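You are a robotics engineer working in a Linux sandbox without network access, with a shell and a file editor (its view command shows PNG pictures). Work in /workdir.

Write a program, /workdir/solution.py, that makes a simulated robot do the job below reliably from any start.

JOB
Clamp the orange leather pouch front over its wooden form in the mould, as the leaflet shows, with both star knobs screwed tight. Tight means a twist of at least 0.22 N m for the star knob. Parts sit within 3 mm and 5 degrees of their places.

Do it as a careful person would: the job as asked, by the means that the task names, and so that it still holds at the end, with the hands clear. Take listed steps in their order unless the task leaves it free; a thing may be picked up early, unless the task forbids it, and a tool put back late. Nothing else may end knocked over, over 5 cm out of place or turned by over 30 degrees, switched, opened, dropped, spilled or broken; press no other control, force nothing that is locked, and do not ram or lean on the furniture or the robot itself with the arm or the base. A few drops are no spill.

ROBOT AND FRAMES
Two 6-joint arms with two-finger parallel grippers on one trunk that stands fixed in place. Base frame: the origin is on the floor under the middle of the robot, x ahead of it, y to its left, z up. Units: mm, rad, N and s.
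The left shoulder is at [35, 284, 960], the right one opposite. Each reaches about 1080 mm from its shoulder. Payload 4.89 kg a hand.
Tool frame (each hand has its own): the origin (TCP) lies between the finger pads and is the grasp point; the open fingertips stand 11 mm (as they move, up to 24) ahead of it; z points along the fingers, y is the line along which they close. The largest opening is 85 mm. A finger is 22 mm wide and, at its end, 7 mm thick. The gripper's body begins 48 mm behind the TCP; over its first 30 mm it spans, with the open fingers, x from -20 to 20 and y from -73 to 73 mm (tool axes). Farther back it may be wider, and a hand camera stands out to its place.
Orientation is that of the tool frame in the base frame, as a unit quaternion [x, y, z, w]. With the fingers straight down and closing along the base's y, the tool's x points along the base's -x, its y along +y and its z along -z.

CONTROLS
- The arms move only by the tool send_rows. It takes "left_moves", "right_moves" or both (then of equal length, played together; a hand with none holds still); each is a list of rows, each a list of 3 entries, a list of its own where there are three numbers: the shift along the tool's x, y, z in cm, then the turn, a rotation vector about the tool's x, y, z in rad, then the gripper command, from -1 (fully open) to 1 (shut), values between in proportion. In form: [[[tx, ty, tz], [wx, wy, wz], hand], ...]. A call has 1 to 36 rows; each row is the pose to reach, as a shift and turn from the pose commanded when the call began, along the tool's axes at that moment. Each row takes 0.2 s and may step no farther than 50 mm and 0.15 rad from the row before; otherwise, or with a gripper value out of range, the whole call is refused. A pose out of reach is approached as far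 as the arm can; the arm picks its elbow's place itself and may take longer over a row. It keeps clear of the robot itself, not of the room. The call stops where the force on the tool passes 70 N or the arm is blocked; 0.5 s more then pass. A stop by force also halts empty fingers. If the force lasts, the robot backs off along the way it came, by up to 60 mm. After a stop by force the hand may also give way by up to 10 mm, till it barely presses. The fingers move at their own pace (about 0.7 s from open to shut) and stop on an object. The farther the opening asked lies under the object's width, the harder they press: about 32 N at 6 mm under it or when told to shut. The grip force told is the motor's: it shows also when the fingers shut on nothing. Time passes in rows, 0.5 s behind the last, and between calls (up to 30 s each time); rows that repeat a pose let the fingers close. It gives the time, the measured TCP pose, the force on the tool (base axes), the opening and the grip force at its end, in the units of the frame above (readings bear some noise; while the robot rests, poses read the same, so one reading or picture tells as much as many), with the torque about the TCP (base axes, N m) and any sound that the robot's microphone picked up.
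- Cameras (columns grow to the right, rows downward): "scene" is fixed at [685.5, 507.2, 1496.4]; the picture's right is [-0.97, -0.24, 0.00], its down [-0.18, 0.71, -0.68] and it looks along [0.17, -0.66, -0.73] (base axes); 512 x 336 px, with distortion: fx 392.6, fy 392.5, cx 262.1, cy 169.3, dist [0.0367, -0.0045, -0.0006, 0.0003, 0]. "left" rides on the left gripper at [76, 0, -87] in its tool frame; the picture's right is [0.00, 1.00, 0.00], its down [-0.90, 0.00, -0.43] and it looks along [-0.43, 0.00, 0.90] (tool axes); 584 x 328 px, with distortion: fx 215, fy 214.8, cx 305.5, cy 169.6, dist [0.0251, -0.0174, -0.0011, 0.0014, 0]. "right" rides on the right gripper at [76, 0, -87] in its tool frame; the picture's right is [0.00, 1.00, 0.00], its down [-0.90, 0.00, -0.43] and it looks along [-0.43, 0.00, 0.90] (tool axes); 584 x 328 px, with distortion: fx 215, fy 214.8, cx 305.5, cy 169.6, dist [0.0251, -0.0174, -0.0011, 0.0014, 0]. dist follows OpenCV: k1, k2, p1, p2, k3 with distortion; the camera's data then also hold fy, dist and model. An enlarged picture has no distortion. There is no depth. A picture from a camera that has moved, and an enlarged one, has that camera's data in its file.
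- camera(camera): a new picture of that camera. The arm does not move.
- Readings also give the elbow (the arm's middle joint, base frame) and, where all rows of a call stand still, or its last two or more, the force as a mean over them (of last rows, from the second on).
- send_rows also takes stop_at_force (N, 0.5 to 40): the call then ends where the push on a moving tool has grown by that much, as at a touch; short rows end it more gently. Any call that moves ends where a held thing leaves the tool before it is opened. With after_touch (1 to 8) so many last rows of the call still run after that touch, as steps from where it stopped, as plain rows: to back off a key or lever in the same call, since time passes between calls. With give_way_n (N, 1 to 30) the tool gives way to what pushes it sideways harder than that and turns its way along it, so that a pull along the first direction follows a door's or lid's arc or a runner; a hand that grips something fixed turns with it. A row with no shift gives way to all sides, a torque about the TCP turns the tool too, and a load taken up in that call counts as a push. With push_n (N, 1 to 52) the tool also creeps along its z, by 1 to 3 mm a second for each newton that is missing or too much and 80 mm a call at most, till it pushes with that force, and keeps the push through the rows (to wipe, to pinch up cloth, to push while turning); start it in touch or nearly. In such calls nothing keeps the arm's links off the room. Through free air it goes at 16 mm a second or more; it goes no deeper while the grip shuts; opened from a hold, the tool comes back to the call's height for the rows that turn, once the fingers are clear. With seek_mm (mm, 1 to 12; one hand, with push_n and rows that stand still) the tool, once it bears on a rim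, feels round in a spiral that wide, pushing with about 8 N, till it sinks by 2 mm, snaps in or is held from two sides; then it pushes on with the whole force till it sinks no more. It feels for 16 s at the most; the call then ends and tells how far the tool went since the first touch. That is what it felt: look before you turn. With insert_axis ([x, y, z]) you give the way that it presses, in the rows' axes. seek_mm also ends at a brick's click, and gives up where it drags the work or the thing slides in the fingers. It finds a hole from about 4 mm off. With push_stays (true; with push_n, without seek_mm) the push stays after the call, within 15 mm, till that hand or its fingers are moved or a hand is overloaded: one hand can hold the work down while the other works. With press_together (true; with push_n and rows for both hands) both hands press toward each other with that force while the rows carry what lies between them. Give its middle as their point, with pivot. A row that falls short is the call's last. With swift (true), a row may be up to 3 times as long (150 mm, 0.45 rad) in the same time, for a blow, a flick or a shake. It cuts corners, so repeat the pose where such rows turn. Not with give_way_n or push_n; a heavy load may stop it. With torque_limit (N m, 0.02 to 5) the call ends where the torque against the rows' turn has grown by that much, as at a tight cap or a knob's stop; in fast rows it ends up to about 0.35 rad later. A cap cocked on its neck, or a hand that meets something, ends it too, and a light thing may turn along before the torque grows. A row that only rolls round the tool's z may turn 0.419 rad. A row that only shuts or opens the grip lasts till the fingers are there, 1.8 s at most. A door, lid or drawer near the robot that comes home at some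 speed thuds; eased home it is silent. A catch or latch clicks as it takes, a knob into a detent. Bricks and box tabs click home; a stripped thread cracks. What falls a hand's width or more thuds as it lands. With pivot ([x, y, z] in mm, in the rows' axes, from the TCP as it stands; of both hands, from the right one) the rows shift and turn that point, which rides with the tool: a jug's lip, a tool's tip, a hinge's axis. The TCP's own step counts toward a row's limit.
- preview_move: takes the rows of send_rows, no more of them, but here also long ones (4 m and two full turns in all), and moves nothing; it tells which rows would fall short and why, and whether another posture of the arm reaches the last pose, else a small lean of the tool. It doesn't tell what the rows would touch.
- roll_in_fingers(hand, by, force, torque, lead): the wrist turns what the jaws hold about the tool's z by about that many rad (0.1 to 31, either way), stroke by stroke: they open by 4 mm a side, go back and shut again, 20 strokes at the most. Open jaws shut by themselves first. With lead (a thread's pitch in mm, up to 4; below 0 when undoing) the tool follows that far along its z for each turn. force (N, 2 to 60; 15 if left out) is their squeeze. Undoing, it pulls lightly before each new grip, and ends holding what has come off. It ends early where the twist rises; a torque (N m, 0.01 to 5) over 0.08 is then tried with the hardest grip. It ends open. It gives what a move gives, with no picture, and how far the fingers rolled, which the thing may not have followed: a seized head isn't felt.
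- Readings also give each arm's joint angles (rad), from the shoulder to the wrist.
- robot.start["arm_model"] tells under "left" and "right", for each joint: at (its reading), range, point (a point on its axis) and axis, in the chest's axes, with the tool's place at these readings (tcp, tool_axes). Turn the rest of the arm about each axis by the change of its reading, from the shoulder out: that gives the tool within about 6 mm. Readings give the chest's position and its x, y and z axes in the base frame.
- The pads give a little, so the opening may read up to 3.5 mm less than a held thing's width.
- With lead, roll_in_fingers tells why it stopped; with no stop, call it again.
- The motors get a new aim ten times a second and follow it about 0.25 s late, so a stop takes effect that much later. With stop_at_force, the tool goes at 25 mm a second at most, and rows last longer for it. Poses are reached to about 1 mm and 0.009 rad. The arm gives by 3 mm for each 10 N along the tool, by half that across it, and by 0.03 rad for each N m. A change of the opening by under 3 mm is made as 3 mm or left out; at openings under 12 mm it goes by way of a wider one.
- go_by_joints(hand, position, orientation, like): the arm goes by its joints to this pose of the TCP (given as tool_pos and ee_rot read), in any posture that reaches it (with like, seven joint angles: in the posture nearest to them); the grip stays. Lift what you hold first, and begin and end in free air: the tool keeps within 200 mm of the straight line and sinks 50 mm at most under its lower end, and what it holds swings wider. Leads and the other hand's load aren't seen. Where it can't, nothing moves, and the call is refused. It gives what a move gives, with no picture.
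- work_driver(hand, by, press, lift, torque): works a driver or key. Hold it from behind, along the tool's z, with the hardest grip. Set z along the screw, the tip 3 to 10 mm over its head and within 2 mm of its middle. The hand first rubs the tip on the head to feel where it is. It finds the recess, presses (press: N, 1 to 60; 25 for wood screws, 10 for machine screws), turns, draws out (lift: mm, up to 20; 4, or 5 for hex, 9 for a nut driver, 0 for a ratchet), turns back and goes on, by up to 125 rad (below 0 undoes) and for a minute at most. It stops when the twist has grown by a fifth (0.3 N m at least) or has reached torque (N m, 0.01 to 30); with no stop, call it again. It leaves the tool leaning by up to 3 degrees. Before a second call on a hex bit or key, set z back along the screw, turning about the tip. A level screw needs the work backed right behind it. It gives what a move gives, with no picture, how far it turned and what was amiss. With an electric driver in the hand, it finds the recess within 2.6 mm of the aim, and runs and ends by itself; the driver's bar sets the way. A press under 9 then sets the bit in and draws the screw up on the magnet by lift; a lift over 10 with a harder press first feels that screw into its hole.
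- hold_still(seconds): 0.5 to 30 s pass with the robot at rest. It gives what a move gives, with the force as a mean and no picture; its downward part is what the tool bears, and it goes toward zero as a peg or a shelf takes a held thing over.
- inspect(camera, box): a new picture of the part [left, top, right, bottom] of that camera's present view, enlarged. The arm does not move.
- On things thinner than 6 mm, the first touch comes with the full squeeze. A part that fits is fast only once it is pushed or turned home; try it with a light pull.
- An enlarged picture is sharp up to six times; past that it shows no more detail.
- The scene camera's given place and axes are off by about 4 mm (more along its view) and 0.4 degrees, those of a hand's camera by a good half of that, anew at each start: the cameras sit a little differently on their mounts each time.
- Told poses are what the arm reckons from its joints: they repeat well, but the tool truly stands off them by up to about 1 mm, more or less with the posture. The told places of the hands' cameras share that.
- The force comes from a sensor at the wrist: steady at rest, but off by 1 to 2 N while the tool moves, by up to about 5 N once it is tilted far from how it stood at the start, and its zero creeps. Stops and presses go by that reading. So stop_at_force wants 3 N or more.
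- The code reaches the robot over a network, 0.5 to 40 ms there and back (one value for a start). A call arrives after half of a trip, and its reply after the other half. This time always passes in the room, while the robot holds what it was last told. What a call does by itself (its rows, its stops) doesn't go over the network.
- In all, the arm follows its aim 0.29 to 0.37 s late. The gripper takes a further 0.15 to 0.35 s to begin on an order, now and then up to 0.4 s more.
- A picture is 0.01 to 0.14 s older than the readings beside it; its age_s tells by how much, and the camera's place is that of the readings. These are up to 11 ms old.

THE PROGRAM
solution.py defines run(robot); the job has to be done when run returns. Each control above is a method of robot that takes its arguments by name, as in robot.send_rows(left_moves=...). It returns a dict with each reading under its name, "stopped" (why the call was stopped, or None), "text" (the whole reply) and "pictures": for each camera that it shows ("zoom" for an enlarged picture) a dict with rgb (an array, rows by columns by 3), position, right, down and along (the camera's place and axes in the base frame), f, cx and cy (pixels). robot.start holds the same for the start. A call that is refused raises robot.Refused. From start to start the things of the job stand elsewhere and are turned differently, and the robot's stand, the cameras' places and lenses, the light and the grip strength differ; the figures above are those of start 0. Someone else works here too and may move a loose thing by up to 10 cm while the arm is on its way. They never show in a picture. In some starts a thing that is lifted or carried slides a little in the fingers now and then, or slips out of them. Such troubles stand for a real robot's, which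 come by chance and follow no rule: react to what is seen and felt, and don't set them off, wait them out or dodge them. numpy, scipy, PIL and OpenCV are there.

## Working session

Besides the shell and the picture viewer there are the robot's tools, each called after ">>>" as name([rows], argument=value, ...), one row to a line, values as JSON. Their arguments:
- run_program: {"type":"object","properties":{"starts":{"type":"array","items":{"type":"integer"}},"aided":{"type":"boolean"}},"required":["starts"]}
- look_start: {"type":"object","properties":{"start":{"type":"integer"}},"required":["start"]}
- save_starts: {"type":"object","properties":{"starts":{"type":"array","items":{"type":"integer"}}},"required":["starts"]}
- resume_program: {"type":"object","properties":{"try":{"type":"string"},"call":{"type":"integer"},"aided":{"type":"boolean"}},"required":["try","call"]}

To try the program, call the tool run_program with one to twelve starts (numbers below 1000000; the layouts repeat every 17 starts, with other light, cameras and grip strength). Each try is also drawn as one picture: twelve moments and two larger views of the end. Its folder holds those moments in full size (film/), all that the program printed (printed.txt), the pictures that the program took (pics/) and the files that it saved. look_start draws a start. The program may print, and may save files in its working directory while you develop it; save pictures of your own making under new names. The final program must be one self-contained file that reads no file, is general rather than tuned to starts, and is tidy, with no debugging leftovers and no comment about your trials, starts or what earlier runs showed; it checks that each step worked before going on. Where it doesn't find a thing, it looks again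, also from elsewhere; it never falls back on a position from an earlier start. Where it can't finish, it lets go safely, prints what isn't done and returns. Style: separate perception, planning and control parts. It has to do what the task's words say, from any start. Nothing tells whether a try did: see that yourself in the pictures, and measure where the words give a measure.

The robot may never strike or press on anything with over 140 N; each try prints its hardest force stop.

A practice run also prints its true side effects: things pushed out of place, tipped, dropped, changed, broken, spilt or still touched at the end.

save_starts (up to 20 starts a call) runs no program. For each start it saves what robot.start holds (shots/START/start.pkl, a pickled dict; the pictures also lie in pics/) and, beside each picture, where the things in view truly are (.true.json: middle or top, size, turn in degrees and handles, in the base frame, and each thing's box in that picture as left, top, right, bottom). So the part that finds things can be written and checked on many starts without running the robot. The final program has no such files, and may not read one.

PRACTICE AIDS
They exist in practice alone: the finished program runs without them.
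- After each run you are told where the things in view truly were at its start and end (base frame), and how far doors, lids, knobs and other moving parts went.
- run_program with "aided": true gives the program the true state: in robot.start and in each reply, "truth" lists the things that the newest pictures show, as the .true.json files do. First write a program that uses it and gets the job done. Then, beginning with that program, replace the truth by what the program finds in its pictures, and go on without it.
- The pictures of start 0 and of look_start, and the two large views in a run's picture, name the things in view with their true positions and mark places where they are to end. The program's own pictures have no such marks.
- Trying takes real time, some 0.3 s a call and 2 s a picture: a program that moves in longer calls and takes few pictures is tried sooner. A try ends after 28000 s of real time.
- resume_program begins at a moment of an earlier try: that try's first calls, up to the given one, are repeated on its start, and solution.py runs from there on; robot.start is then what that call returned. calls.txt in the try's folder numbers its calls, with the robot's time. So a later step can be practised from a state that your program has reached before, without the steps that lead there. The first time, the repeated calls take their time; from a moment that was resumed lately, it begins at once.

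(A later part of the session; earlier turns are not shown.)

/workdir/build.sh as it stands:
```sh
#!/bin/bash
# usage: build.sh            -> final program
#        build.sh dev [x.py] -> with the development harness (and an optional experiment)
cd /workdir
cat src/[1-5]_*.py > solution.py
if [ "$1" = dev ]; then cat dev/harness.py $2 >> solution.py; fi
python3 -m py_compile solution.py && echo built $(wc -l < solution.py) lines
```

```bash
cd /workdir && cat src/5_job.py
```

```text
# ======================================================================================
# The job
# ======================================================================================

TRAVEL_HEIGHT = 115.0  # of the TCP over the mat while the hand is empty
HOVER_HEIGHT = 54.0    # of a part's underside over the mat before it goes into the mould
SNUG_HEIGHT = 34.0     # of a knob's underside over the mat, just short of pressing on the frame
TIGHTENING_TORQUE = 0.4
MAX_SETBACKS = 30
PART_COUNTS = {FRAME: 1, POUCH: 1, FORM: 1, KNOB: 2}
OTHER_SIDE = {"left": "right", "right": "left"}

# Places of the left hand: x, y, z, heading and lean.
VANTAGES = ((630, 200, 1130, 0.0, -0.2), (760, 300, 1060, 0.0, 0.1), (700, 170, 1080, -1.2, 0.0),
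            (520, 260, 1100, 0.0, 0.1))
PARKING = (470, 430, 1020, 0.0, 0.0)


def station(side, x, y, z, heading, lean):
    """A tool pose that is given for the left hand, mirrored for the right one."""
    sign = 1 if side == "left" else -1
    return level(x, sign * y, z, sign * heading) @ POINTING_DOWN @ turn(y=lean)


@dataclass(eq=False)
class Thing:
    part: Part
    pose: np.ndarray


class Job:
    """Keeps track of what lies where, and takes the leaflet's steps in their order."""

    def __init__(self, robot):
        self.robot = robot
        self.arms = {side: Arm(robot, side) for side in OTHER_SIDE}
        self.mat_z = self.mat = self.bare = self.base = None
        self.loose = []      # things that lie about
        self.mounted = []    # parts that sit in the mould, from the bottom up
        self.knobs = {}      # for each stud with a knob on it: the hand that works it, and its pose on the base
        # One knob tightened alone would rock the frame up at its other end: (stud, whether to tighten).
        self.screwing = [(0, False), (1, True), (0, True), (1, True)]
        self.carried = None  # the arm, the thing as it lay, and its pose in the tool frame

    # ---- what is known ----

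    def knob_seat(self, stud):
        return self.base @ STUDS[stud] @ shift(z=KNOB_SEAT)

    def mould_things(self, base):
        """What stands on the base, as (part, pose) pairs."""
        things = [(STUD, base @ stud) for stud in STUDS] + [(part, base @ SEATS[part]) for part in self.mounted]
        return things + [(KNOB, base @ pose) for _, pose in self.knobs.values()]

    def loose_things(self, without=None):
        return [(thing.part, thing.pose) for thing in self.loose if thing is not without]

    def planner(self, without=None):
        obstacles = [(BASE, self.base), *self.mould_things(self.base), *self.loose_things(without)]
        return Planner({side: arm.reach for side, arm in self.arms.items()}, obstacles, self.mat_z)

    def missing(self, part):
        in_mould = len(self.knobs) if part is KNOB else self.mounted.count(part)
        return PART_COUNTS[part] - in_mould - sum(thing.part is part for thing in self.loose)

    def is_known(self, part, pose):
        known = self.loose_things() + self.mould_things(self.base)
        return any(other is part and flat_distance(pose, there) < 25 for other, there in known)

    # ---- getting about ----

    def travel(self, arm, goal):
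        if self.mat_z is not None:
            arm.rise_to(self.mat_z + TRAVEL_HEIGHT)
        arm.move(arm.reach.nearest(goal), speed=220.0, turn_speed=0.65)

    def go_over(self, arm, tool, height=TRAVEL_HEIGHT):
        self.travel(arm, raised(tool, max(self.mat_z + height - tool[2, 3], 50.0)))

    def park(self, arm):
        goal = station(arm.side, *PARKING)
        if distance(arm.aim, goal) > 10:
            self.travel(arm, goal)

    def take_arm(self, side):
        self.park(self.arms[OTHER_SIDE[side]])
        return self.arms[side]

    # ---- looking ----

    def survey(self, needed):
        """Look over the mat from one vantage after another till the mould and the needed parts are found."""
        self.loose, mould_found = [], False
        for vantage in VANTAGES:
            for arm in sorted(self.arms.values(), key=lambda arm: abs(arm.aim[1, 3])):
                self.travel(arm, station(arm.side, *vantage))
                arm.set_opening(FULL_OPENING)
                arm.calibrate()
            views = {arm: arm.picture() for arm in self.arms.values()}
            if self.base is None:
                self.mat_z = find_mat_height(*views.values())
                self.mat = mat_outline(bare_mat(views.values(), self.mat_z))
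                if self.mat is None:
                    continue
            mould_found = mould_found or any(self.find_mould(arm, view) for arm, view in views.items())
            if mould_found:
                self.bare = bare_mat(views.values(), self.mat_z)
                self.find_parts(views, PART_COUNTS)
                if not any(self.missing(part) for part in needed):
                    return
        lost = [part for part in needed if self.missing(part)] if mould_found else [BASE]
        raise Setback(f"the {lost[0].name} is not to be seen")

    def find_parts(self, views, parts):
        """Search the views for those of the parts whose places aren't known."""
        for part in parts:
            sightings = [(100 * rank + flat_distance(guess, arm.pose), arm, guess) for arm, view in views.items()
                         for rank, guess in enumerate(spot(view, part, self.mat_z, self.mat)[:5])]
            for _, arm, guess in sorted(sightings, key=lambda sighting: sighting[0]):
                if self.missing(part) and not self.is_known(part, guess):
                    pose = measure_lying(arm.picture_of(part, guess), part, guess, self.mat_z)
                    if pose is not None and not self.is_known(part, pose):
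                        self.loose.append(Thing(part, pose))

    def find_mould(self, arm, view):
        """Search the view for the mould; tells whether it was found."""
        part, seat = (FRAME, SEATS[FRAME]) if FRAME in self.mounted else (BASE, shift())
        ignore = (WOOD, LEATHER) if part is BASE else (DARK,)
        for guess in spot(view, part, self.mat_z + seat[2, 3], self.mat, ignore)[:3]:
            guesses = turned_variants(BASE, guess @ inverse(seat))
            if self.mounted:
                guesses = [min(guesses, key=lambda pose: angle_between(pose, self.base))]
            if self.locate_mould(arm.picture_of(BASE, guesses[0]), guesses, span=9):
                return True
        return False

    def locate_mould(self, view, guesses, span=6.0, covers=()):
        """Measure the mould near one of the guesses; tells whether that worked.

        Once the frame hides the base, the mould is known by the frame.
        """
        framed = FRAME in self.mounted
        part, seat, freedom = (FRAME, SEATS[FRAME], LYING_ANYHOW) if framed else (BASE, shift(), LYING_FLAT)
        for reach in (span, 2.5):
            things = [*self.mould_things(guesses[0]), *self.loose_things(), *covers]
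            hidden = view.gripper | view.mask(upper_solids(things, guesses[0] @ seat, part), margin=reach / 2 + 0.5)
            fit = best_fit(view, part, [guess @ seat for guess in guesses], freedom, hidden, reach)
            guesses = [fit.pose @ inverse(seat)]
        x, y, z = guesses[0][:3, 3]
        if not is_convincing(view, part, fit, hidden) or (self.base is not None and abs(z - self.mat_z) > 8):
            return False
        if not framed:
            self.mat_z = z
        self.base = level(x, y, self.mat_z, yaw_of(fit.pose))
        return True

    def look_at_mould(self, arm, tool):
        """Measure the mould afresh from over this tool pose."""
        self.go_over(arm, tool, TRAVEL_HEIGHT + 20)
        view = arm.picture_of(BASE, self.base)
        if not self.locate_mould(view, [self.base]):
            if not self.find_mould(arm, arm.picture()):
                self.survey(needed=())
            raise Setback("the mould has been moved")

    def look_at_thing(self, arm, thing):
        """Measure a loose thing afresh, and search round about if it has gone from its place."""
        pose = measure_lying(arm.picture_of(thing.part, thing.pose), thing.part, thing.pose, self.mat_z)
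        if pose is None:
            self.loose.remove(thing)
            self.find_parts({arm: arm.picture()}, [thing.part])
            raise Setback(f"the {thing.part.name} is no longer where it was")
        thing.pose = nearest_alike(thing.part, pose, thing.pose)

    # ---- carrying ----

    def choose(self, part, seats):
        """A loose part of this kind and the transfer that brings it to a seat, or nearer to one."""
        if not any(thing.part is part for thing in self.loose):
            self.survey(needed=[part])
        things = [thing for thing in self.loose if thing.part is part]
        plans = [(thing, self.planner(thing).transfer(part, thing.pose, seats, into_mould=True)) for thing in things]
        if not any(transfer for _, transfer in plans):
            plans = [(thing, self.planner(thing).relay(part, thing.pose, seats, self.bare)) for thing in things]
        plans = [plan for plan in plans if plan[1]]
        if not plans:
            raise GiveUp(f"the {part.name} is out of reach")
        return min(plans, key=lambda plan: plan[1].cost)

    def reach_round(self, arm, part, pose, grasp):
        """Bring the open fingers down round a part that has just been measured."""
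        arm.set_opening(part.grip_width + JAW_MARGIN)
        arm.move(raised(pose @ grasp, 32), speed=80.0)
        if arm.feel_towards(pose @ grasp, force=8):
            raise Setback(f"the fingers met something on the way down to the {part.name}")

    def pick_up(self, arm, thing, grasp):
        part, planned = thing.part, thing.pose
        self.go_over(arm, planned @ grasp)
        self.look_at_thing(arm, thing)
        if distance(thing.pose, planned) > 12 or angle_between(thing.pose, planned) > 0.15:
            raise Setback(f"the {part.name} lies otherwise than it did")
        self.reach_round(arm, part, thing.pose, grasp)
        if distance(self.see_in_hand(arm, part, inverse(arm.pose) @ thing.pose), inverse(grasp)) > 4:
            raise Setback(f"the {part.name} is not between the fingers")
        arm.set_opening(0)
        if not arm.holds(part):
            raise Setback(f"the fingers did not get hold of the {part.name}")
        carry_z = self.planner(thing).carry_z
        self.loose.remove(thing)
        self.carried = arm, thing, inverse(grasp)
        arm.rise_to(arm.aim[2, 3] + carry_z - height_range(part, thing.pose)[0])
        self.check_carried()

    def see_in_hand(self, arm, part, expected):
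        held = measure_held(arm.picture_of(part, arm.pose @ expected), part, expected)
        if held is None:
            raise Setback(f"the {part.name} is not to be seen in the fingers")
        return held

    def check_carried(self):
        """Make sure of the carried part; gives its pose in the tool frame."""
        arm, thing, held = self.carried
        if not arm.holds(thing.part):
            raise Setback(f"the {thing.part.name} slipped out of the fingers")
        self.carried = arm, thing, self.see_in_hand(arm, thing.part, held)
        return self.carried[2]

    def carry_over(self, goal):
        """Carry the part in the hand till it hangs over goal, clear of all that lies about."""
        arm, _, held = self.carried
        height = max(self.planner().carry_z - goal[2, 3], 10.0)
        arm.rise_to(arm.aim[2, 3] + goal[2, 3] + height - height_range(self.carried[1].part, arm.aim @ held)[0])
        arm.move(arm.reach.nearest(raised(goal, height) @ inverse(held)))

    def let_go(self, opening):
        arm = self.carried[0]
        self.carried = None
        arm.set_opening(opening)

    def put_down(self, place):
        arm, thing, _ = self.carried
        self.carry_over(place)
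        held = self.check_carried()
        arm.move(raised(place, 20) @ inverse(held))
        arm.feel_towards(raised(place, -3) @ inverse(held), force=5)
        self.let_go(thing.part.grip_width + JAW_MARGIN)
        self.loose.append(Thing(thing.part, place))
        arm.rise_to(self.mat_z + TRAVEL_HEIGHT)

    def fetch(self, part, seats_of):
        """Bring a part over its seat; seats_of gives the seats. Gives the arm and the seat in the base's frame."""
        while True:
            thing, transfer = self.choose(part, seats_of())
            arm = self.take_arm(transfer.side)
            if transfer.into_mould:
                break
            self.pick_up(arm, thing, transfer.grasp)
            self.put_down(transfer.goal)
        seat = inverse(self.base) @ transfer.goal
        self.look_at_mould(arm, transfer.goal @ transfer.grasp)
        self.pick_up(arm, thing, transfer.grasp)
        return arm, seat

    def aim_at_stud(self, seat):
        """The knob's seat, set right by where its stud stands; the frame has some play on the studs."""
        arm, _, held = self.carried
        aside = shift(*(-19 * (self.base @ seat @ inverse(held))[:3, 0]))
        self.carry_over(aside @ self.base @ seat)
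        arm.move(aside @ raised(self.base @ seat, HOVER_HEIGHT + 2 - seat[2, 3]) @ inverse(held), speed=60.0)
        guess = self.base @ shift(*seat[:2, 3])
        stud = measure_stud(arm.picture_of(STUD, guess, margin=8.0), guess, placed(KNOB, arm.pose @ held))
        if stud is None:
            raise Setback("the stud is not where it should be")
        return shift(*(inverse(guess) @ stud)[:2, 3]) @ seat

    # ---- assembling ----

    def lower_into_mould(self, seat, home, deep_enough):
        """Lower the carried part onto its seat till its underside is at height home or it bears on something.

        It has found its way in once it is below deep_enough; both heights count from the mat.
        """
        arm, thing, _ = self.carried

        def tool_at(height):
            return raised(self.base @ seat, height - seat[2, 3]) @ inverse(held)

        def height():
            return (arm.pose @ held)[2, 3] - self.mat_z

        for _ in range(2):
            held = self.carried[2]
            arm.move(tool_at(HOVER_HEIGHT + 4), speed=60.0)
            held = self.check_carried()
            arm.move(tool_at(HOVER_HEIGHT - 2), speed=60.0)
            arm.feel_towards(tool_at(home), force=6)
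            if height() > deep_enough:
                arm.seek_down(force=10, radius=4)
            if height() <= deep_enough:
                return held
            arm.rise_to(tool_at(HOVER_HEIGHT + 4)[2, 3])
        raise Setback(f"the {thing.part.name} did not go in")

    def mount(self, part):
        arm, seat = self.fetch(part, lambda: [self.base @ SEATS[part]])
        self.carry_over(self.base @ seat)
        if part is FRAME:
            # The inner finger has no room beside the pouch, so the frame slides down its studs by itself.
            self.lower_into_mould(seat, home=STUD_TOP - 5, deep_enough=STUD_TOP - 2.5)
            self.let_go(part.grip_width + 6)
        else:
            self.lower_into_mould(seat, home=BASE_TOP - 3, deep_enough=BASE_TOP + 2.5)
            self.let_go(part.grip_width + JAW_MARGIN)
        self.confirm_seat(arm, part)

    def confirm_seat(self, arm, part):
        """Look whether the part sits as it should, and press it home if it stands proud."""
        seat = self.base @ SEATS[part]
        self.go_over(arm, arm.aim, TRAVEL_HEIGHT + 20)
        arm.set_opening(FULL_OPENING)
        pose = measure_lying(arm.picture_of(part, seat), part, seat, self.mat_z)
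        if pose is None:
            raise Setback(f"the {part.name} is not to be seen in the mould")
        off = inverse(seat) @ pose
        if flat_distance(pose, seat) < 4 and abs(off[2, 3]) < 3.0 and angle_between(pose, seat) < 0.04:
            self.mounted.append(part)
            return
        self.loose.append(Thing(part, pose))
        raise Setback(f"the {part.name} does not sit right")

    def set_knob(self, stud):
        arm, seat = self.fetch(KNOB, lambda: [self.knob_seat(stud) @ turn(z=k * math.pi / 6) for k in range(12)])
        held = self.lower_into_mould(self.aim_at_stud(seat), home=KNOB_SEAT, deep_enough=STUD_TOP - 3)
        self.knobs[stud] = arm, levelled(inverse(self.base) @ arm.pose @ held)
        self.let_go(KNOB.grip_width + JAW_MARGIN)

    def go_to_knob(self, stud):
        arm, on_base = self.knobs[stud]
        grasp = knob_grasp(self.base @ on_base, arm.aim)
        if distance(arm.aim, self.base @ on_base @ grasp) > 20:
            self.take_arm(arm.side)
            self.look_at_mould(arm, self.base @ on_base @ grasp)
            guess = self.base @ on_base
            pose = measure_lying(arm.picture_of(KNOB, guess), KNOB, guess, self.mat_z)
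            if pose is None or flat_distance(pose, guess) > 5:
                del self.knobs[stud]
                raise Setback("the star knob has come off its stud")
            self.knobs[stud] = arm, levelled(inverse(self.base) @ pose)
            self.reach_round(arm, KNOB, pose, knob_grasp(pose, arm.aim))
        return arm

    def centre_on_knob(self, arm, stud):
        """Bring the open hand in line with the knob between its fingers; gives the knob's height."""
        expected = inverse(arm.pose) @ self.base @ self.knobs[stud][1]
        held = measure_turned_knob(arm.picture_of(KNOB, arm.pose @ expected), expected)
        if held is None:
            arm.rise_to(self.mat_z + TRAVEL_HEIGHT)
            raise Setback("the star knob is not to be seen in the fingers")
        pose = arm.pose @ held @ shift(z=KNOB_HEAD)
        pose = levelled(pose) @ shift(z=-KNOB_HEAD)
        self.knobs[stud] = arm, inverse(self.base) @ pose
        goal = pose @ knob_grasp(pose, arm.aim)
        if flat_distance(arm.pose, goal) > 0.9 or distance(arm.pose, goal) > 2 or angle_between(arm.pose, goal) > 0.025:
            arm.move(goal, speed=60.0)
        return pose[2, 3] - self.mat_z

    def screw_knob(self):
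        """Run the next knob down its stud till it is snug, or screw it tight."""
        stud, tighten = self.screwing[0]
        arm, tight = self.go_to_knob(stud), False
        for _ in range(7):
            height = self.centre_on_knob(arm, stud)
            if height < SNUG_HEIGHT + 1 and (tight or not tighten):
                self.screwing.pop(0)
                return
            if tight:
                arm.screw(-math.tau, TIGHTENING_TORQUE)
                raise Setback("the star knob jams before it is down")
            tight = arm.screw(31.0 if tighten else min((height - SNUG_HEIGHT) / THREAD_PITCH * math.tau, 31.0),
                              TIGHTENING_TORQUE)
        raise Setback("the star knob does not go down its stud")

    def next_step(self):
        for part in (FORM, POUCH, FRAME):
            if part not in self.mounted:
                return partial(self.mount, part)
        if not self.screwing:
            return None
        stud = self.screwing[0][0]
        return self.screw_knob if stud in self.knobs else partial(self.set_knob, stud)

    def clear_hands(self):
        """Leave both hands open, empty and clear of the work."""
        if self.carried:
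            arm, thing, _ = self.carried
            if arm.holds(thing.part):
                self.put_down(thing.pose)
            self.carried = None
        for arm in self.arms.values():
            if arm.jaws > 0.99:
                arm.set_opening(arm.opening + 10)
            if self.mat_z is not None:
                arm.rise_to(self.mat_z + TRAVEL_HEIGHT)

    def carry_out(self):
        for _ in range(MAX_SETBACKS):
            try:
                self.clear_hands()
                if self.base is None:
                    self.survey(needed=PART_COUNTS)
                while step := self.next_step():
                    step()
                return
            except (Setback, self.robot.Refused) as setback:
                print(f"Trying again: {setback}.")
        raise GiveUp("too much went wrong")


def run(robot):
    job = Job(robot)
    try:
        job.carry_out()
        print("Done: the pouch front is clamped over its form and both star knobs are tight.")
    except GiveUp as reason:
        print(f"Not finished: {reason}.")
    for arm in job.arms.values():
        job.park(arm)
```

```bash
cd /workdir && cat src/2_perception.py src/4_control.py
```

```text
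# ======================================================================================
# Perception
# ======================================================================================

MAP_CELL = 2.5
WORK_AREA = (400.0, -700.0, 1150.0, 700.0)  # x and y, from and to, of what the arms can work on

# How far a pose may stray from its guess: along and about the part's x, y and z.
LYING_FLAT = (10, 10, 10, 0.002, 0.002, 0.2)
LYING_ANYHOW = (10, 10, 10, 0.15, 0.15, 0.2)
ON_KNOWN_LEVEL = (10, 10, 0.15, 0.002, 0.002, 0.3)
SLIDING = (10, 10, 0.001, 1e-5, 1e-5, 1e-5)
IN_FINGERS = (5, 3, 5, 0.05, 0.1, 0.05)
ON_STUD = (3, 3, 5, 0.005, 0.005, 0.3)
CAMERA_MOUNT = (4, 4, 4, 0.003, 0.003, 0.005)


def camera_pose(picture):
    axes = np.column_stack([picture["right"], picture["down"], picture["along"]])
    return make_pose(picture["position"], Rotation.from_matrix(axes).as_matrix())


class View:
    """An undistorted picture of a hand camera, with where the camera and the tool stood."""

    def __init__(self, picture, camera, tool, opening):
        self.image = picture["rgb"].astype(np.float32)
        self.shape = self.image.shape[:2]
        self.focal = picture["f"]
        self.centre = np.array([picture["cx"], picture["cy"]]) - 0.5
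        self.camera, self.tool = camera, tool
        self.eye = camera[:3, 3]
        self.gripper = self.mask([apply(tool, solid) for solid in finger_solids(opening)], margin=1.5)

    def project(self, points):
        local = (points - self.eye) @ self.camera[:3, :3]
        return self.centre + self.focal * local[..., :2] / np.maximum(local[..., 2:], 1.0)

    def scale_at(self, point):
        """Pixels to the mm at a point."""
        return self.focal / max((point - self.eye) @ self.camera[:3, 2], 1.0)

    def along_sight(self, pose, height, pivot):
        """The pose lifted by height, its point pivot staying on its line of sight."""
        sight = apply(pose, pivot) - self.eye
        return shift(*(sight * height / sight[2])) @ pose

    def mask(self, solids, margin=0.0):
        """The pixels that convex solids cover, with a margin in mm."""
        mask = np.zeros(self.shape, np.uint8)
        for solid in solids:
            outline = cv2.convexHull(np.clip(self.project(solid), -4000, 4000).round().astype(np.int32))
            cv2.fillConvexPoly(mask, outline, 1)
            if margin:
                width = min(2 * margin * self.scale_at(solid.mean(0)), 60)
                cv2.polylines(mask, [outline], True, 1, max(1, round(width)))
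        return mask.astype(bool)

    @cached_property
    def colours(self):
        """The material that each pixel shows. The green mat sets white balance and exposure."""
        logs = np.log(cv2.GaussianBlur(self.image, (0, 0), 0.8) + 4)
        red, blue, bright = logs[..., 0] - logs[..., 1], logs[..., 2] - logs[..., 1], logs[..., 1]
        green = (red < -0.1) & (red + blue < -0.35) & (bright > 3.6) & ~self.gripper
        if green.mean() > 0.03:
            red = red - np.median(red[green]) - 0.37
            blue = blue - np.median(blue[green]) - 0.2
            bright = bright - np.percentile(bright[green], 60)
        else:
            bright = bright - math.log(90)
        return np.select(
            [self.gripper,
             (red < -0.15) & (red + blue < -0.3),
             red > 0.48,
             (red > 0.06) & ((blue < -0.42) | ((blue < -0.2) & (bright > 0.15))),
             (red < 0.2) & (bright < -0.3),
             (np.abs(red) < 0.16) & (blue > -0.2)],
            [HIDDEN, MAT, LEATHER, WOOD, DARK, METAL], OTHER).astype(np.uint8)

    def colour_map(self, area, z, cell=MAP_CELL):
        """The materials seen on the level plane at height z; rows run along y, columns along x."""
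        xs, ys = np.meshgrid(np.arange(area[0], area[2], cell), np.arange(area[1], area[3], cell))
        pixels = self.project(np.dstack([xs, ys, np.full_like(xs, z)])).astype(np.float32)
        return cv2.remap(self.colours, pixels, None, cv2.INTER_NEAREST, borderValue=HIDDEN)


def find_mat_height(left, right):
    """The height at which two views agree best on what is mat and what is not."""
    def agreement(z):
        maps = [view.colour_map(WORK_AREA, z, cell=6.0) for view in (left, right)]
        seen = (maps[0] != HIDDEN) & (maps[1] != HIDDEN)
        a, b = ((colours == MAT) & seen for colours in maps)
        return (a & b).sum() / ((a | b).sum() + 50)

    lowest_eye = min(left.eye[2], right.eye[2])
    return max(np.arange(lowest_eye - 650, lowest_eye - 200, 4.0), key=agreement)


def bare_mat(views, z):
    """Map of the work area: where the mat lies bare in the views."""
    maps = np.array([view.colour_map(WORK_AREA, z) for view in views])
    bare = (maps == MAT).any(0) & ((maps == MAT) | (maps == HIDDEN)).all(0)
    count, patches, stats, _ = cv2.connectedComponentsWithStats(bare.astype(np.uint8), connectivity=4)
    areas = stats[1:, cv2.CC_STAT_AREA]
    return np.isin(patches, 1 + np.flatnonzero(areas > 0.2 * areas.max())) if count > 1 else bare


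def mat_outline(bare):
    """Corners of the mat, or None where too little of it shows."""
    cells = np.argwhere(bare)[:, ::-1] * MAP_CELL + WORK_AREA[:2]
    return cv2.boxPoints(cv2.minAreaRect(cells.astype(np.float32))) if len(cells) > 4000 else None


def footprint_filter(part, yaw):
    """A kernel that rewards the part's colour on its footprint and punishes it just outside."""
    half = math.ceil((np.linalg.norm(part.size[:2]) / 2 + 16) / MAP_CELL)
    inside = np.zeros((2 * half + 1,) * 2, np.uint8)
    for solid in placed(part, turn(z=yaw)):
        cv2.fillConvexPoly(inside, cv2.convexHull((solid[:, :2] / MAP_CELL + half).round().astype(np.int32)), 1)
    away = cv2.distanceTransform(1 - inside, cv2.DIST_L2, 3) * MAP_CELL
    border = np.where(away < 16, np.minimum(away, 8), 0)
    return (inside / inside.sum() - border / border.sum()).astype(np.float32)


def spot(view, part, z, outline, ignore=()):
    """Rough level poses, likeliest first, of what looks like the part on or at the mat.

    Which end is which stays open. z is the height that the part is taken to stand on, and
    pixels of the colours in ignore count neither for nor against it.
    """
    area = (*(outline.min(0) - 150), *(outline.max(0) + 150))
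    colours = view.colour_map(area, z + 0.6 * part.size[2])
    evidence = np.where(np.isin(colours, (HIDDEN, *ignore)), 0.3, colours == part.colour).astype(np.float32)
    yaws = np.arange(36 if part.symmetry == 1 else 1) * math.pi / 36
    scores = np.array([cv2.filter2D(evidence, -1, footprint_filter(part, yaw)) for yaw in yaws])
    best, found = scores.max(0), []
    for _ in range(12):
        row, column = np.unravel_index(best.argmax(), best.shape)
        if best[row, column] < 0.33:
            break
        x, y = area[0] + column * MAP_CELL, area[1] + row * MAP_CELL
        if cv2.pointPolygonTest(outline, (float(x), float(y)), True) > -30:
            found.append(level(x, y, z, yaws[scores[:, row, column].argmax()]))
        cv2.circle(best, (int(column), int(row)), round(0.4 * part.size[0] / MAP_CELL) + 4, 0, -1)
    return found


def find_edges(view, colour, pixels, normals, printed, span):
    """How far along its normal an edge lies from each pixel, and how strong that edge is.

    Edges that have the given colour on one of their sides are preferred.
    """
    step = 0.5 if span < 5 else 1.0
    arm = round(2 / step)
    count = math.ceil(span / step) + 1
    offsets = np.arange(-count - arm, count + arm + 1) * step
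    line = pixels[:, None] + offsets[:, None] * normals[:, None]
    sideways = (normals[:, ::-1] * (1, -1))[:, None]
    profiles = sum(cv2.remap(view.image, (line + k * sideways).astype(np.float32), None, cv2.INTER_CUBIC,
                             borderMode=cv2.BORDER_REPLICATE) for k in (-1.2, 0, 1.2)) / 3

    def at(k):
        return profiles[:, arm + k:profiles.shape[1] - arm + k]

    rise = np.linalg.norm(at(arm) + at(arm // 2) - at(-arm) - at(-arm // 2), axis=2) / 2
    strengths = np.where(printed[:, None], 2 * (np.minimum(at(arm), at(-arm)) - at(0)).mean(2), rise)
    before, here, after = strengths[:, :-2], strengths[:, 1:-1], strengths[:, 2:]
    offsets = offsets[arm + 1:-arm - 1]
    own = cv2.remap(view.colours, line.astype(np.float32), None, cv2.INTER_NEAREST) == colour
    preference = np.where(own[:, 1:-2 * arm - 1] | own[:, 2 * arm + 1:-1], 1.0, 0.35)
    peaks = np.where((here >= before) & (here > after), np.maximum(here, 0), 0)
    scores = np.sqrt(peaks) * preference * np.exp(-0.5 * (offsets / span) ** 2)
    pick = np.arange(len(pixels)), scores.argmax(1)
    bend = np.minimum(before[pick] - 2 * here[pick] + after[pick], -1e-6)
    return offsets[pick[1]] + step * np.clip((before[pick] - after[pick]) / (2 * bend), -1, 1), peaks[pick]


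@dataclass
class Fit:
    pose: np.ndarray
    support: float  # share of the part's edges in view that the picture confirms
    in_view: float  # share of the part's edges that are in view


def edges_in_view(view, part, pose, hidden):
    """The part's edge points that the view can show, with their pixels and normals there."""
    seen = [rim.seen_from(apply(inverse(pose), view.eye)) for rim in part.rims]
    points, tangents = (np.vstack(arrays) for arrays in zip(*seen))
    printed = np.concatenate([np.full(len(p), rim.printed) for rim, (p, _) in zip(part.rims, seen)])
    pixels = view.project(apply(pose, points))
    along = unit(view.project(apply(pose, points + 0.1 * tangents)) - pixels)
    shown = ((pixels > 3) & (pixels < np.array(view.shape[::-1]) - 4)).all(1)
    shown[shown] = ~hidden[tuple(pixels[shown].round().astype(int).T[::-1])]
    return points[shown], pixels[shown], along[shown, ::-1] * (1, -1), printed[shown], shown.mean()


def fit_edges(view, part, guess, freedom, hidden, span=6.0):
    """Move the part from its guessed pose until its edges lie on those of the picture.

    Edges are sought up to span mm away at first, then ever nearer.
    """
    pose, weak = guess, 10.0
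    scale = view.scale_at(apply(guess, part.middle))
    stiffness = 1 / np.square(freedom)
    for reach in [s for s in (9, 9, 6, 6, 4, 2.5, 1.5, 1, 0.7) if s <= span]:
        reach = max(reach * scale, 1.5)
        points, pixels, normals, printed, _ = edges_in_view(view, part, pose, hidden)
        if len(points) < 12:
            return Fit(pose, 0.0, 0.0)
        offsets, strengths = find_edges(view, part.colour, pixels, normals, printed, reach)
        local = apply(inverse(view.camera) @ pose, points)
        pull = np.c_[normals, -(normals * local[:, :2]).sum(1) / local[:, 2]] * view.focal / local[:, 2:]
        pull = pull @ view.camera[:3, :3].T @ pose[:3, :3]
        slopes = np.c_[pull, np.cross(points, pull)]
        strayed = inverse(guess) @ pose
        strayed = np.r_[strayed[:3, 3], rotation_of(strayed)]
        change, tolerance = np.zeros(6), max(reach / 4, 0.5)
        for width in (3 * tolerance, 1.5 * tolerance, tolerance, tolerance):
            weights = (strengths > weak) / (1 + ((offsets - slopes @ change) / width) ** 2) ** 2
            weighted = slopes.T * weights / (2 * tolerance) ** 2
            change = np.linalg.solve(weighted @ slopes + np.diag(stiffness), weighted @ offsets - stiffness * strayed)
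        pose = pose @ shift(*change[:3]) @ turn(*change[3:])
    points, pixels, normals, printed, in_view = edges_in_view(view, part, pose, hidden)
    if len(points) < 12:
        return Fit(pose, 0.0, 0.0)
    tolerance = max(0.5 * scale, 1.0)
    offsets, strengths = find_edges(view, part.colour, pixels, normals, printed, 1.5 * tolerance)
    return Fit(pose, float(np.mean((np.abs(offsets) < tolerance) & (strengths > weak))), in_view)


def best_fit(view, part, guesses, freedom, hidden, span=6.0, enough=2.0):
    """The best supported fit from several guesses; the first that is good enough ends the search."""
    best = Fit(np.eye(4), -1.0, 0.0)
    for guess in guesses:
        fit = fit_edges(view, part, guess, freedom, hidden, span)
        if fit.support > best.support:
            best = fit
        if best.support >= enough:
            break
    return best


def colour_share(view, part, pose, hidden):
    """How much of the part's outline in the picture has the part's colour."""
    covered = view.mask(placed(part, pose)) & ~hidden
    return float((view.colours[covered] == part.colour).mean()) if covered.any() else 0.0


def is_convincing(view, part, fit, hidden, support=0.7):
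    return fit.support >= support and fit.in_view >= 0.25 and colour_share(view, part, fit.pose, hidden) > 0.45


def turned_variants(part, pose):
    """The poses that a rough sighting cannot tell apart."""
    if part.symmetry == 1:
        return [pose, pose @ HALF_TURN]
    return [pose @ turn(z=k * math.tau / part.symmetry / 3) for k in range(3)]


def measure_lying(view, part, guess, mat_z, covers=()):
    """The pose of a part that lies near guess, flat or propped up on something; else None."""
    hidden = view.gripper | view.mask(covers, margin=1.5)
    variants = turned_variants(part, guess)
    small = part.symmetry > 1
    fit = best_fit(view, part, variants, ON_KNOWN_LEVEL if small else LYING_FLAT, hidden, span=9)
    if fit.support < 0.8:
        lifts = [mat_z + height - guess[2, 3] for height in (0, 10, BASE_TOP, KNOB_SEAT, STUD_TOP)]
        leans = [turn(), *(turn(x=a) for a in (0.25, -0.25)), *(turn(y=a) for a in (0.2, -0.2))]
        guesses = [view.along_sight(pose, lift, part.middle) @ lean
                   for lean in leans for lift in lifts for pose in variants]
        other = best_fit(view, part, guesses, LYING_ANYHOW, hidden, span=9, enough=0.9)
        if other.support > fit.support + 0.05:
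            fit = best_fit(view, part, turned_variants(part, other.pose), LYING_ANYHOW, hidden)
    elif not small:
        fit = fit_edges(view, part, fit.pose, LYING_ANYHOW, hidden, span=1.5)
    if not is_convincing(view, part, fit, hidden):
        return None
    return levelled(fit.pose) if tilt_of(fit.pose) < 0.025 else fit.pose


def measure_stud(view, guess, covers):
    """The pose of the stud that stands within a few mm of guess, in a mounted frame; else None."""
    hidden = view.gripper | view.mask(covers, margin=0.7)
    guesses = [guess @ shift(x, y) for x, y in itertools.product((0, 2.5, -2.5), repeat=2)]
    fit = best_fit(view, STUD, guesses, SLIDING, hidden, span=2.5, enough=0.97)
    top = view.mask([apply(fit.pose, extruded(circle_outline(0, 6), [(0, STUD_TOP)]))])
    if fit.support > 0.75 and fit.in_view > 0.6 and top.any() and (view.colours[top] != WOOD).mean() > 0.7:
        return fit.pose
    return None


def measure_held(view, part, expected):
    """The pose in the tool frame of the part in the fingers, which may have slid; else None."""
    slides = sorted(itertools.product((0, 7, -7, 15, -15), (0, 6, 12), (0, 0.15, -0.15, 0.35, -0.35)),
                    key=lambda s: abs(s[0]) + s[1] + 50 * abs(s[2]))
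    pads = shift(z=tip_reach(part.grip_width) - 6)
    guesses = [view.tool @ shift(x, 0, z) @ pads @ turn(y=pitch) @ inverse(pads) @ expected for x, z, pitch in slides]
    fit = best_fit(view, part, guesses, IN_FINGERS, view.gripper, span=4, enough=0.85)
    return inverse(view.tool) @ fit.pose if is_convincing(view, part, fit, view.gripper, 0.6) else None


def measure_turned_knob(view, expected):
    """The pose in the tool frame of a knob between the fingers that has been turned on its stud; else None."""
    guesses = [view.tool @ pose @ shift(z=-sunk) for sunk in (1.5, 5) for pose in turned_variants(KNOB, expected)]
    fit = best_fit(view, KNOB, guesses, ON_STUD, view.gripper, span=4, enough=0.97)
    return inverse(view.tool) @ fit.pose if is_convincing(view, KNOB, fit, view.gripper, 0.6) else None


def measure_mount(view):
    """Where the camera truly sits in the tool frame, from the open finger pads; else None."""
    offsets = sorted(itertools.product((0, 3, -3, 6, -6), repeat=3), key=np.linalg.norm)[:60]
    nothing = np.zeros(view.shape, bool)
    fit = best_fit(view, OPEN_PADS, [view.tool @ shift(*offset) for offset in offsets], CAMERA_MOUNT, nothing,
                   span=2.5, enough=0.95)
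    return inverse(fit.pose) @ view.camera if fit.support > 0.75 else None


# ======================================================================================
# Control
# ======================================================================================


class Setback(Exception):
    """A step did not work out; it can be tried afresh."""


class GiveUp(Exception):
    """The job cannot be finished."""


class Arm:
    """One arm with its gripper and its camera."""

    MAX_ROWS = 34

    def __init__(self, robot, side):
        self.robot, self.side = robot, side
        start = robot.start
        self._read(start)
        self.aim = self.pose
        self.jaws = -1.0
        chest = make_pose(start["chest position"], np.transpose(start["chest axes"]))
        self.reach = Reach(start["arm_model"][side], chest, self.pose)
        self.lens = start["pictures"][side]
        self.told_mount = inverse(self.pose) @ camera_pose(self.lens)
        self.mount = self.told_mount

    def _read(self, reply):
        side = self.side
        self.pose = make_pose(reply[f"{side}_tool_pos"], Rotation.from_quat(reply[f"{side}_ee_rot"]).as_matrix())
        self.opening = reply[f"{side}_finger_gap"]
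        self.force = np.array(reply[f"{side}_ft_force"])
        self.torque = np.array(reply[f"{side}_wrist_torque"])
        self.stopped = reply["stopped"]

    def _send(self, poses, **options):
        """Play the poses as rows. After a stop the arm's aim is where it has got to."""
        steps = [inverse(self.aim) @ pose for pose in poses]
        rows = [[(step[:3, 3] / 10).tolist(), rotation_of(step).tolist(), self.jaws] for step in steps]
        self._read(self.robot.send_rows(**{f"{self.side}_moves": rows}, **options))
        self.aim = self.pose if self.stopped or "push_n" in options else poses[-1]
        if self.stopped and "left the tool" in self.stopped:
            raise Setback("the part slipped out of the fingers")

    def move(self, goal, speed=180.0, turn_speed=0.45):
        """Go to goal through free air, easing in and out."""
        pose_at, angle = self.reach.path(self.aim, goal)
        length = distance(self.aim, goal)
        rows = max(length / speed, angle / turn_speed) / 0.2
        legs = max(1, math.ceil(max(rows / (self.MAX_ROWS - 4), angle / 3.0)))
        count = math.ceil(rows / legs) + 2
        ramp = np.minimum(np.minimum(np.arange(count) + 1, count - np.arange(count)), 2.0)
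        for leg in range(legs):
            shares = (leg + np.r_[np.cumsum(ramp) / ramp.sum(), 1.0]) / legs
            self._send([pose_at(share) for share in shares])
            if self.stopped:
                raise Setback(f"the {self.side} hand was stopped on its way")
        if distance(self.pose, goal) > 6 or angle_between(self.pose, goal) > 0.06:
            self.aim = self.pose
            raise Setback(f"the {self.side} hand fell short of its pose")
        if length > 50:
            # Rows count from the robot's own aim, which readings show only through the joints' scatter.
            self.aim = self.reach.path(goal, self.pose)[0](0.25)

    def feel_towards(self, goal, force, step=3.0):
        """Go slowly towards goal; tells whether the tool met something on the way."""
        start, way = self.aim, goal[:3, 3] - self.aim[:3, 3]
        pose_at, _ = self.reach.path(start, goal)
        count = min(max(1, math.ceil(distance(start, goal) / step)), self.MAX_ROWS)
        self._send([pose_at((k + 1) / count) for k in range(count)], stop_at_force=force)
        if self.stopped and "on the row's line" in self.stopped:
            self.aim = pose_at((self.pose[:3, 3] - start[:3, 3]) @ way / (way @ way))
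        return bool(self.stopped)

    def seek_down(self, force, radius):
        """Feel round in a spiral for the way down, then push on."""
        down = (self.aim[:3, :3].T @ (0, 0, -1)).tolist()
        self._send([self.aim] * 4, push_n=force, seek_mm=radius, insert_axis=down)

    def set_opening(self, opening):
        self.jaws = float(np.clip(1 - 2 * opening / FULL_OPENING, -1, 1))
        self._send([self.aim] * 2)

    def holds(self, part):
        return self.jaws > 0.99 and abs(self.opening - part.grip_width) < 4.5

    def rise_to(self, z):
        if self.aim[2, 3] < z - 1:
            self.move(self.reach.nearest(raised(self.aim, z - self.aim[2, 3])), speed=120.0)

    def screw(self, angle, torque):
        """Turn what is between the jaws down its thread; tells whether the torque was reached."""
        self._read(self.robot.roll_in_fingers(hand=self.side, by=angle, torque=torque,
                                              lead=math.copysign(THREAD_PITCH, angle)))
        tight = "torque asked for" in (self.stopped or "")
        self.aim, self.jaws = self.pose, 1 - 2 * self.opening / FULL_OPENING
        if self.opening < KNOB.grip_width + 8:
            self.set_opening(KNOB.grip_width + JAW_MARGIN)
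        return tight

    def picture(self, points=None, margin=12.0):
        """The camera's whole view, or the view enlarged round points with a margin in mm."""
        limits = np.array(self.lens["rgb"].shape[1::-1])
        low, high = np.zeros(2), limits
        if points is not None:
            local = apply(inverse(self.pose @ self.mount), points)
            depth = np.maximum(local[:, 2:], 20.0)
            pixels = (self.lens["cx"], self.lens["cy"]) + self.lens["f"] * local[:, :2] / depth
            border = self.lens["f"] * margin / depth
            low = np.clip((pixels - border).min(0), 0, limits - limits // 6)
            high = np.clip((pixels + border).max(0), low + limits // 6, limits)
        shot = self.robot.inspect(camera=self.side, box=[int(v) for v in (*low, *high)])["pictures"]["zoom"]
        tool = camera_pose(shot) @ inverse(self.told_mount)
        return View(shot, tool @ self.mount, tool, self.opening)

    def picture_of(self, part, pose, margin=18.0):
        return self.picture(apply(pose, part.corners), margin)

    def calibrate(self):
        """Find the camera's true place on the hand, unless that is known. The jaws must be fully open."""
        if self.mount is self.told_mount:
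            mount = measure_mount(self.picture_of(OPEN_PADS, self.pose, margin=8.0))
            self.mount = self.mount if mount is None else mount
```

```bash
cd /workdir && cat src/3_planning.py; cat dev/ed.py dev/dv.py dev/rec.py dev/calls.py; ./build.sh dev
```

```text
# ======================================================================================
# Planning
# ======================================================================================

JAW_MARGIN = 14.0    # how much wider than a part the jaws open round it
CARRY_MARGIN = 16.0  # how far a carried part passes over the highest thing on the mat


class Reach:
    """Closed-form reach of one arm, in the posture that it starts in."""

    MAX_STRETCH = 0.994
    ROLL_MARGIN = 0.12

    def __init__(self, model, chest, tool):
        points, axes = apply(chest, model["point"]), np.array(model["axis"]) @ chest[:3, :3].T
        normal, fingers = axes[1], tool[:3, 2]
        self.shoulder = np.r_[points[0, :2], points[1, 2]]
        self.length = sum(np.linalg.norm(np.cross(points[b] - points[a], normal)) for a, b in ((1, 3), (3, 4)))
        self.side_offset = (points[5] - points[0]) @ normal
        self.hand_length = (tool[:3, 3] - points[5]) @ fingers
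        self.wrist_offset = (tool[:3, 3] - points[4]) @ unit(np.cross(normal, fingers))
        self.roll_sign = np.sign(axes[6] @ fingers)
        self.roll_limit = min(np.abs(model["range"][6])) - self.ROLL_MARGIN
        self.roll_zero = 0.0
        self.roll_zero = model["at"][6] - self.posture(tool)[1]

    def posture(self, tool):
        """How far the arm is stretched (1 is straight), and the angle of its last joint."""
        wrist = tool[:3, 3] - self.hand_length * tool[:3, 2] - self.shoulder
        bearing = math.atan2(wrist[1], wrist[0]) + math.acos(np.clip(self.side_offset / math.hypot(*wrist[:2]), -1, 1))
        normal = np.array([math.cos(bearing), math.sin(bearing), 0.0])
        link = unit(np.cross(normal, tool[:3, 2]))
        stretch = np.linalg.norm(wrist - self.side_offset * normal - self.wrist_offset * link) / self.length
        roll = self.roll_sign * math.atan2(-link @ tool[:3, 1], link @ tool[:3, 0])
        return stretch, wrap(roll + self.roll_zero)

    def allows(self, tool):
        stretch, roll = self.posture(tool)
        return stretch < self.MAX_STRETCH and abs(roll) < self.roll_limit

    def nearest(self, tool):
        """The pose, drawn towards the shoulder and rolled as far as needed to be within reach."""
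        inward = np.r_[unit(self.shoulder[:2] - tool[:2, 3]), 0.0]
        for _ in range(100):
            stretch, roll = self.posture(tool)
            if stretch >= self.MAX_STRETCH:
                tool = shift(*(4 * inward)) @ tool
            elif abs(roll) >= self.roll_limit:
                tool = tool @ turn(z=-0.05 * self.roll_sign * np.sign(roll))
            else:
                break
        return tool

    def path(self, start, goal):
        """The straight way to goal, as a function of the share gone, and the angle turned on it.

        The hand rolls the way round that its last joint has room for.
        """
        step = inverse(start) @ goal
        tip_axis = np.cross((0, 0, 1), step[:3, 2])
        tip = unit(tip_axis) * math.atan2(np.linalg.norm(tip_axis), step[2, 2])
        roll = yaw_of(inverse(turn(*tip)) @ step)
        joint_roll = self.roll_sign * (self.posture(goal)[1] - self.posture(start)[1])
        roll += math.tau * round((joint_roll - roll) / math.tau)

        def pose_at(share):
            return start @ shift(*(share * step[:3, 3])) @ turn(*(share * tip)) @ turn(z=share * roll)

        return pose_at, math.hypot(np.linalg.norm(tip), roll)


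def grasp_pose(part, x, y, heading, lean):
    """The tool's pose in the part's frame; it leans about the line along which the jaws close."""
    tips = shift(x, y, part.tip_height + 11 * abs(math.sin(lean)))
    return tips @ turn(z=heading) @ POINTING_DOWN @ turn(y=lean) @ shift(z=-tip_reach(part.grip_width))


def knob_grasp(pose, tool):
    """The upright grasp of a knob at pose for which the tool keeps its heading."""
    return grasp_pose(KNOB, 0, 0, yaw_of(tool @ inverse(POINTING_DOWN)) - yaw_of(pose), 0.0)


def grasp_options(part, into_mould):
    """All grasps of a part, each with its cost. Upright grasps in the middle are cheapest."""
    if part is KNOB:
        headings = [(k * math.pi / 6, 0.2 * (k % 2)) for k in range(12)]
    else:
        headings = [(0.0, 0.0), (math.pi, 0.0)]
    if into_mould and part in (KNOB, FRAME):
        leans = (0.0,)
    else:
        leans = (0.0, 0.2, -0.2, 0.4, -0.4)
    return [(grasp_pose(part, x, y, heading, lean), place_cost + heading_cost + 5 * abs(lean))
            for x, y, place_cost in part.grip_places for heading, heading_cost in headings for lean in leans]


def finger_clearance(tool, opening, obstacles):
    """How near the open fingers come to the obstacles, (part, pose) pairs, on their way down."""
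    pieces = finger_solids(opening)[:4]
    points = np.vstack([(piece[:, None] + piece[None]).reshape(-1, 3) / 2 for piece in pieces])
    points = apply(tool, np.unique(points, axis=0))
    points = np.vstack([points + (0, 0, height) for height in (0, 12, 24, 36)])
    clearance = 20.0
    for part, pose in obstacles:
        if flat_distance(pose, tool) < part.size[0] / 2 + 110:
            local = apply(inverse(pose), points)
            clearance = min(clearance, *((local @ f[:, :3].T + f[:, 3]).max(1).min() for f in part.faces))
    return clearance


@dataclass
class Transfer:
    side: str
    grasp: np.ndarray  # the tool's pose in the part's frame
    goal: np.ndarray
    cost: float
    into_mould: bool


class Planner:
    """Chooses hands, grasps and resting places, given what lies where."""

    def __init__(self, reaches, obstacles, mat_z):
        self.reaches, self.obstacles, self.mat_z = reaches, obstacles, mat_z
        self.carry_z = CARRY_MARGIN + max([mat_z + STUD_TOP] + [height_range(*thing)[1] for thing in obstacles])

    def reach_cost(self, side, pose, grasp):
        """The cost of holding a part at pose and at carrying height over it; None if out of reach."""
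        reach, tool = self.reaches[side], pose @ grasp
        over = raised(tool, max(self.carry_z - pose[2, 3], 0.0))
        if not (reach.allows(tool) and reach.allows(over)):
            return None
        return 60 * max(reach.posture(over)[0] - 0.98, 0.0)

    def transfer(self, part, pose, goals, into_mould, sides=("left", "right")):
        """The cheapest way for one hand to bring the part from pose to one of the goals, or None."""
        options = []
        for grasp, grasp_cost in grasp_options(part, into_mould):
            picks = {side: cost for side in sides if (cost := self.reach_cost(side, pose, grasp)) is not None}
            if not picks:
                continue
            clearance = finger_clearance(pose @ grasp, part.grip_width + JAW_MARGIN, self.obstacles)
            crowding = 0.5 * max(5 - clearance, 0.0) + 8 * (clearance < 0)
            for (side, pick_cost), goal in itertools.product(picks.items(), goals):
                place_cost = self.reach_cost(side, goal, grasp)
                if place_cost is not None:
                    rolls = [self.reaches[side].posture(end @ grasp)[1] for end in (pose, goal)]
                    rolling = 0.25 * abs(rolls[1] - rolls[0]) + 0.04 * (abs(rolls[0]) + abs(rolls[1]))
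                    cost = grasp_cost + crowding + pick_cost + place_cost + rolling
                    options.append(Transfer(side, grasp, goal, cost, into_mould))
        return min(options, key=lambda option: option.cost, default=None)

    def free_places(self, part, bare):
        """Level poses at which the part and the fingers round it fit on the bare mat."""
        room = cv2.distanceTransform(bare.astype(np.uint8), cv2.DIST_L2, 5) * MAP_CELL
        radius = max(part.size[1] / 2 + 10, part.grip_width / 2 + 26)
        spine = np.linspace(-1, 1, 7)[:, None] * (part.size[0] / 2 - 0.35 * part.size[1], 0, 0)
        cells = np.argwhere(room[::8, ::8] > radius)[:, ::-1] * 8 * MAP_CELL + WORK_AREA[:2]
        places = []
        for (x, y), k in itertools.product(cells, range(8 if part.symmetry == 1 else 1)):
            pose = level(x, y, self.mat_z, k * math.pi / 4)
            columns, rows = ((apply(pose, spine)[:, :2] - WORK_AREA[:2]) / MAP_CELL).round().astype(int).T
            if room[rows.clip(0, room.shape[0] - 1), columns.clip(0, room.shape[1] - 1)].min() > radius:
                places.append(pose)
        return places

    def relay(self, part, pose, seats, bare):
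        """A transfer to a free place on the mat from which a hand can bring the part to its seat."""
        def remoteness(place):
            detour = flat_distance(place, pose) + flat_distance(place, seats[0])
            return 0.3 * detour + max(np.linalg.norm(place[:3, 3] - r.shoulder) for r in self.reaches.values())

        options = []
        for place in sorted(self.free_places(part, bare), key=remoteness)[:60:3]:
            first = self.transfer(part, pose, [place], into_mould=False)
            second = first and self.transfer(part, place, seats, into_mould=True)
            if second:
                options.append((first.cost + second.cost + 0.004 * remoteness(place), first))
        return min(options, key=lambda option: option[0], default=(None, None))[1]

P1,P2,P3,P4,P5=[f'/workdir/src/{n}.py' for n in('1_parts','2_perception','3_planning','4_control','5_job')]
H='/workdir/dev/harness.py'
def sub(p,a,b,c=1):
    s=open(p).read(); assert a in s,(p,a); open(p,'w').write(s.replace(a,b) if c==0 else s.replace(a,b,c))
def cut(p,a,b,new):
    s=open(p).read(); i=s.index(a); j=s.index(b,i) if b else len(s); open(p,'w').write(s[:i]+new+s[j:])
import sys,glob,types,pickle,json,time
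import numpy as np, cv2
sys.path.insert(0,'/workdir/dev')
from mont import mont
def load():
    m=types.ModuleType('sol'); sys.modules['sol']=m
    src=''.join(open(f).read() for f in sorted(glob.glob('/workdir/src/[1-5]_*.py')))
    open('/tmp/sol_built.py','w').write(src)
    exec(compile(src,'/tmp/sol_built.py','exec'),m.__dict__)
    return m
S=load()
globals().update({k:v for k,v in S.__dict__.items() if not k.startswith('__')})
PARTS={'mould base':S.BASE,'pouch form':S.FORM,'moulded pouch front':S.POUCH,'clamp frame':S.FRAME,'star knob':S.KNOB}
PAL=np.array([[0,0,0],[255,0,255],[0,160,0],[200,200,200],[230,200,90],[255,80,0],[40,40,160]],np.uint8)
def overlay(view,things,scale=2):
    im=cv2.resize(view.image.astype(np.uint8),None,fx=scale,fy=scale,interpolation=cv2.INTER_CUBIC)
    for t in things:
        part,pose=t[:2]; col=t[2] if len(t)>2 else (255,0,255)
        if pose is None: continue
        _,px,_,_,_=S.edges_in_view(view,part,pose,view.gripper)
        for p in px: cv2.circle(im,tuple(((p+.5)*scale-.5).round().astype(int).tolist()),1,col,-1)
    return im
def undist(pic):
    if 'dist' not in pic: return pic
    K=np.array([[pic['f'],0,pic['cx']-.5],[0,pic['fy'],pic['cy']-.5],[0,0,1]]); K2=K.copy(); K2[1,1]=pic['f']
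    q=dict(pic); q['rgb']=cv2.undistort(pic['rgb'],K,pic['dist'],None,K2); return q
def truth_pose(t):
    return S.level(t['centre'][0],t['centre'][1],t['foot_top_z'][0],np.radians(t['yaw']))
def pstr(p):
    if p is None: return 'None'
    return '(%.2f %.2f %.2f yaw %.2f tilt %.2f)'%(*p[:3,3],np.degrees(S.yaw_of(p)),np.degrees(S.tilt_of(p)))
from dv import *
def loadrec(run):
    R=pickle.load(open(f'/workdir/runs/{run}/rec.pkl','rb'))
    calls=[c for c in R['log'] if not isinstance(c[2],str)]
    return R,calls
NAMES={p.name:p for p in (BASE,STUD,FORM,POUCH,FRAME,KNOB)}
def getpic(calls,n):
    p=dict(list(calls[n][2]['pictures'].values())[0]); p['rgb']=cv2.imdecode(p['rgb'],1); return p
def gap_at(calls,n):
    side=calls[n][1]['camera']
    for k in range(n,-1,-1):
        if side+'_finger_gap' in calls[k][2]: return calls[k][2][side+'_finger_gap']
def getview(R,calls,n):
    for tag,k,cam,tool,things in R['views']:
        if k==n: return View(getpic(calls,n),cam,tool,gap_at(calls,n)),[(NAMES[a],b) for a,b in things]
    p=getpic(calls,n); side=calls[n][1]['camera']
    st=calls[0][2]; told=inverse(make_pose(st[side+'_tool_pos'],Rotation.from_quat(st[side+'_ee_rot']).as_matrix()))@camera_pose(st['pictures'][side])
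    tool=camera_pose(p)@inverse(told); mount=told
    for tag,k,cam,t,things in R['views']:
        if calls[k][1].get('camera')==side: mount=inverse(t)@cam
    return View(p,tool@mount,tool,gap_at(calls,n)),[]
def show(run,ns,cols=2,scale=0.8,colours=False,out='/tmp/o.png'):
    R,calls=loadrec(run); ims=[]
    for n in ns:
        v,things=getview(R,calls,n)
        im=overlay(v,[(p,q,c) for (p,q),c in zip(things,((0,255,255),(255,0,255)))][(0 if len(things)<2 or things[1][1] is None else 1):])
        cv2.putText(im,str(n),(10,40),0,1.3,(255,255,0),3); ims.append(im)
        if colours: ims.append(cv2.resize(PAL[v.colours],None,fx=2,fy=2,interpolation=0))
    mont(ims,out,cols,scale)
if __name__=='__main__':
    a=sys.argv[1:]; col='-c' in a; a=[x for x in a if x!='-c']
    ns=[int(x) for x in a[1:]]
    k=len(ns)*(2 if col else 1)
    show(a[0],ns,cols=1 if k==1 else 2 if k<=6 or col else 3,scale=0.7 if k<=6 else 0.5,colours=col)
from rec import *
R,calls=loadrec(sys.argv[1])
for n in range(int(sys.argv[2]),int(sys.argv[3])+1):
    name,kw,r=calls[n]
    if name in('inspect','camera'): print(n,name,kw); continue
    side=kw.get('hand') or ('left' if 'left_moves' in kw else 'right')
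    rows=kw.get(side+'_moves')
    P=make_pose(r[side+'_tool_pos'],Rotation.from_quat(r[side+'_ee_rot']).as_matrix())
    print(n,r['clock'],name,side,{k:v for k,v in kw.items() if 'moves' not in k},rows and (len(rows),(np.array(rows[-1][0])*10).round(2).tolist(),np.round(rows[-1][1],4).tolist(),round(rows[-1][2],2)),r[side+'_tool_pos'],P[:2,2].round(4),'yaw %.2f'%np.degrees(yaw_of(P)),'F',r[side+'_ft_force'],'T',r[side+'_wrist_torque'],'gap',r[side+'_finger_gap'],'q6',r[side+'_joint angles'][6])
built 1486 lines
```

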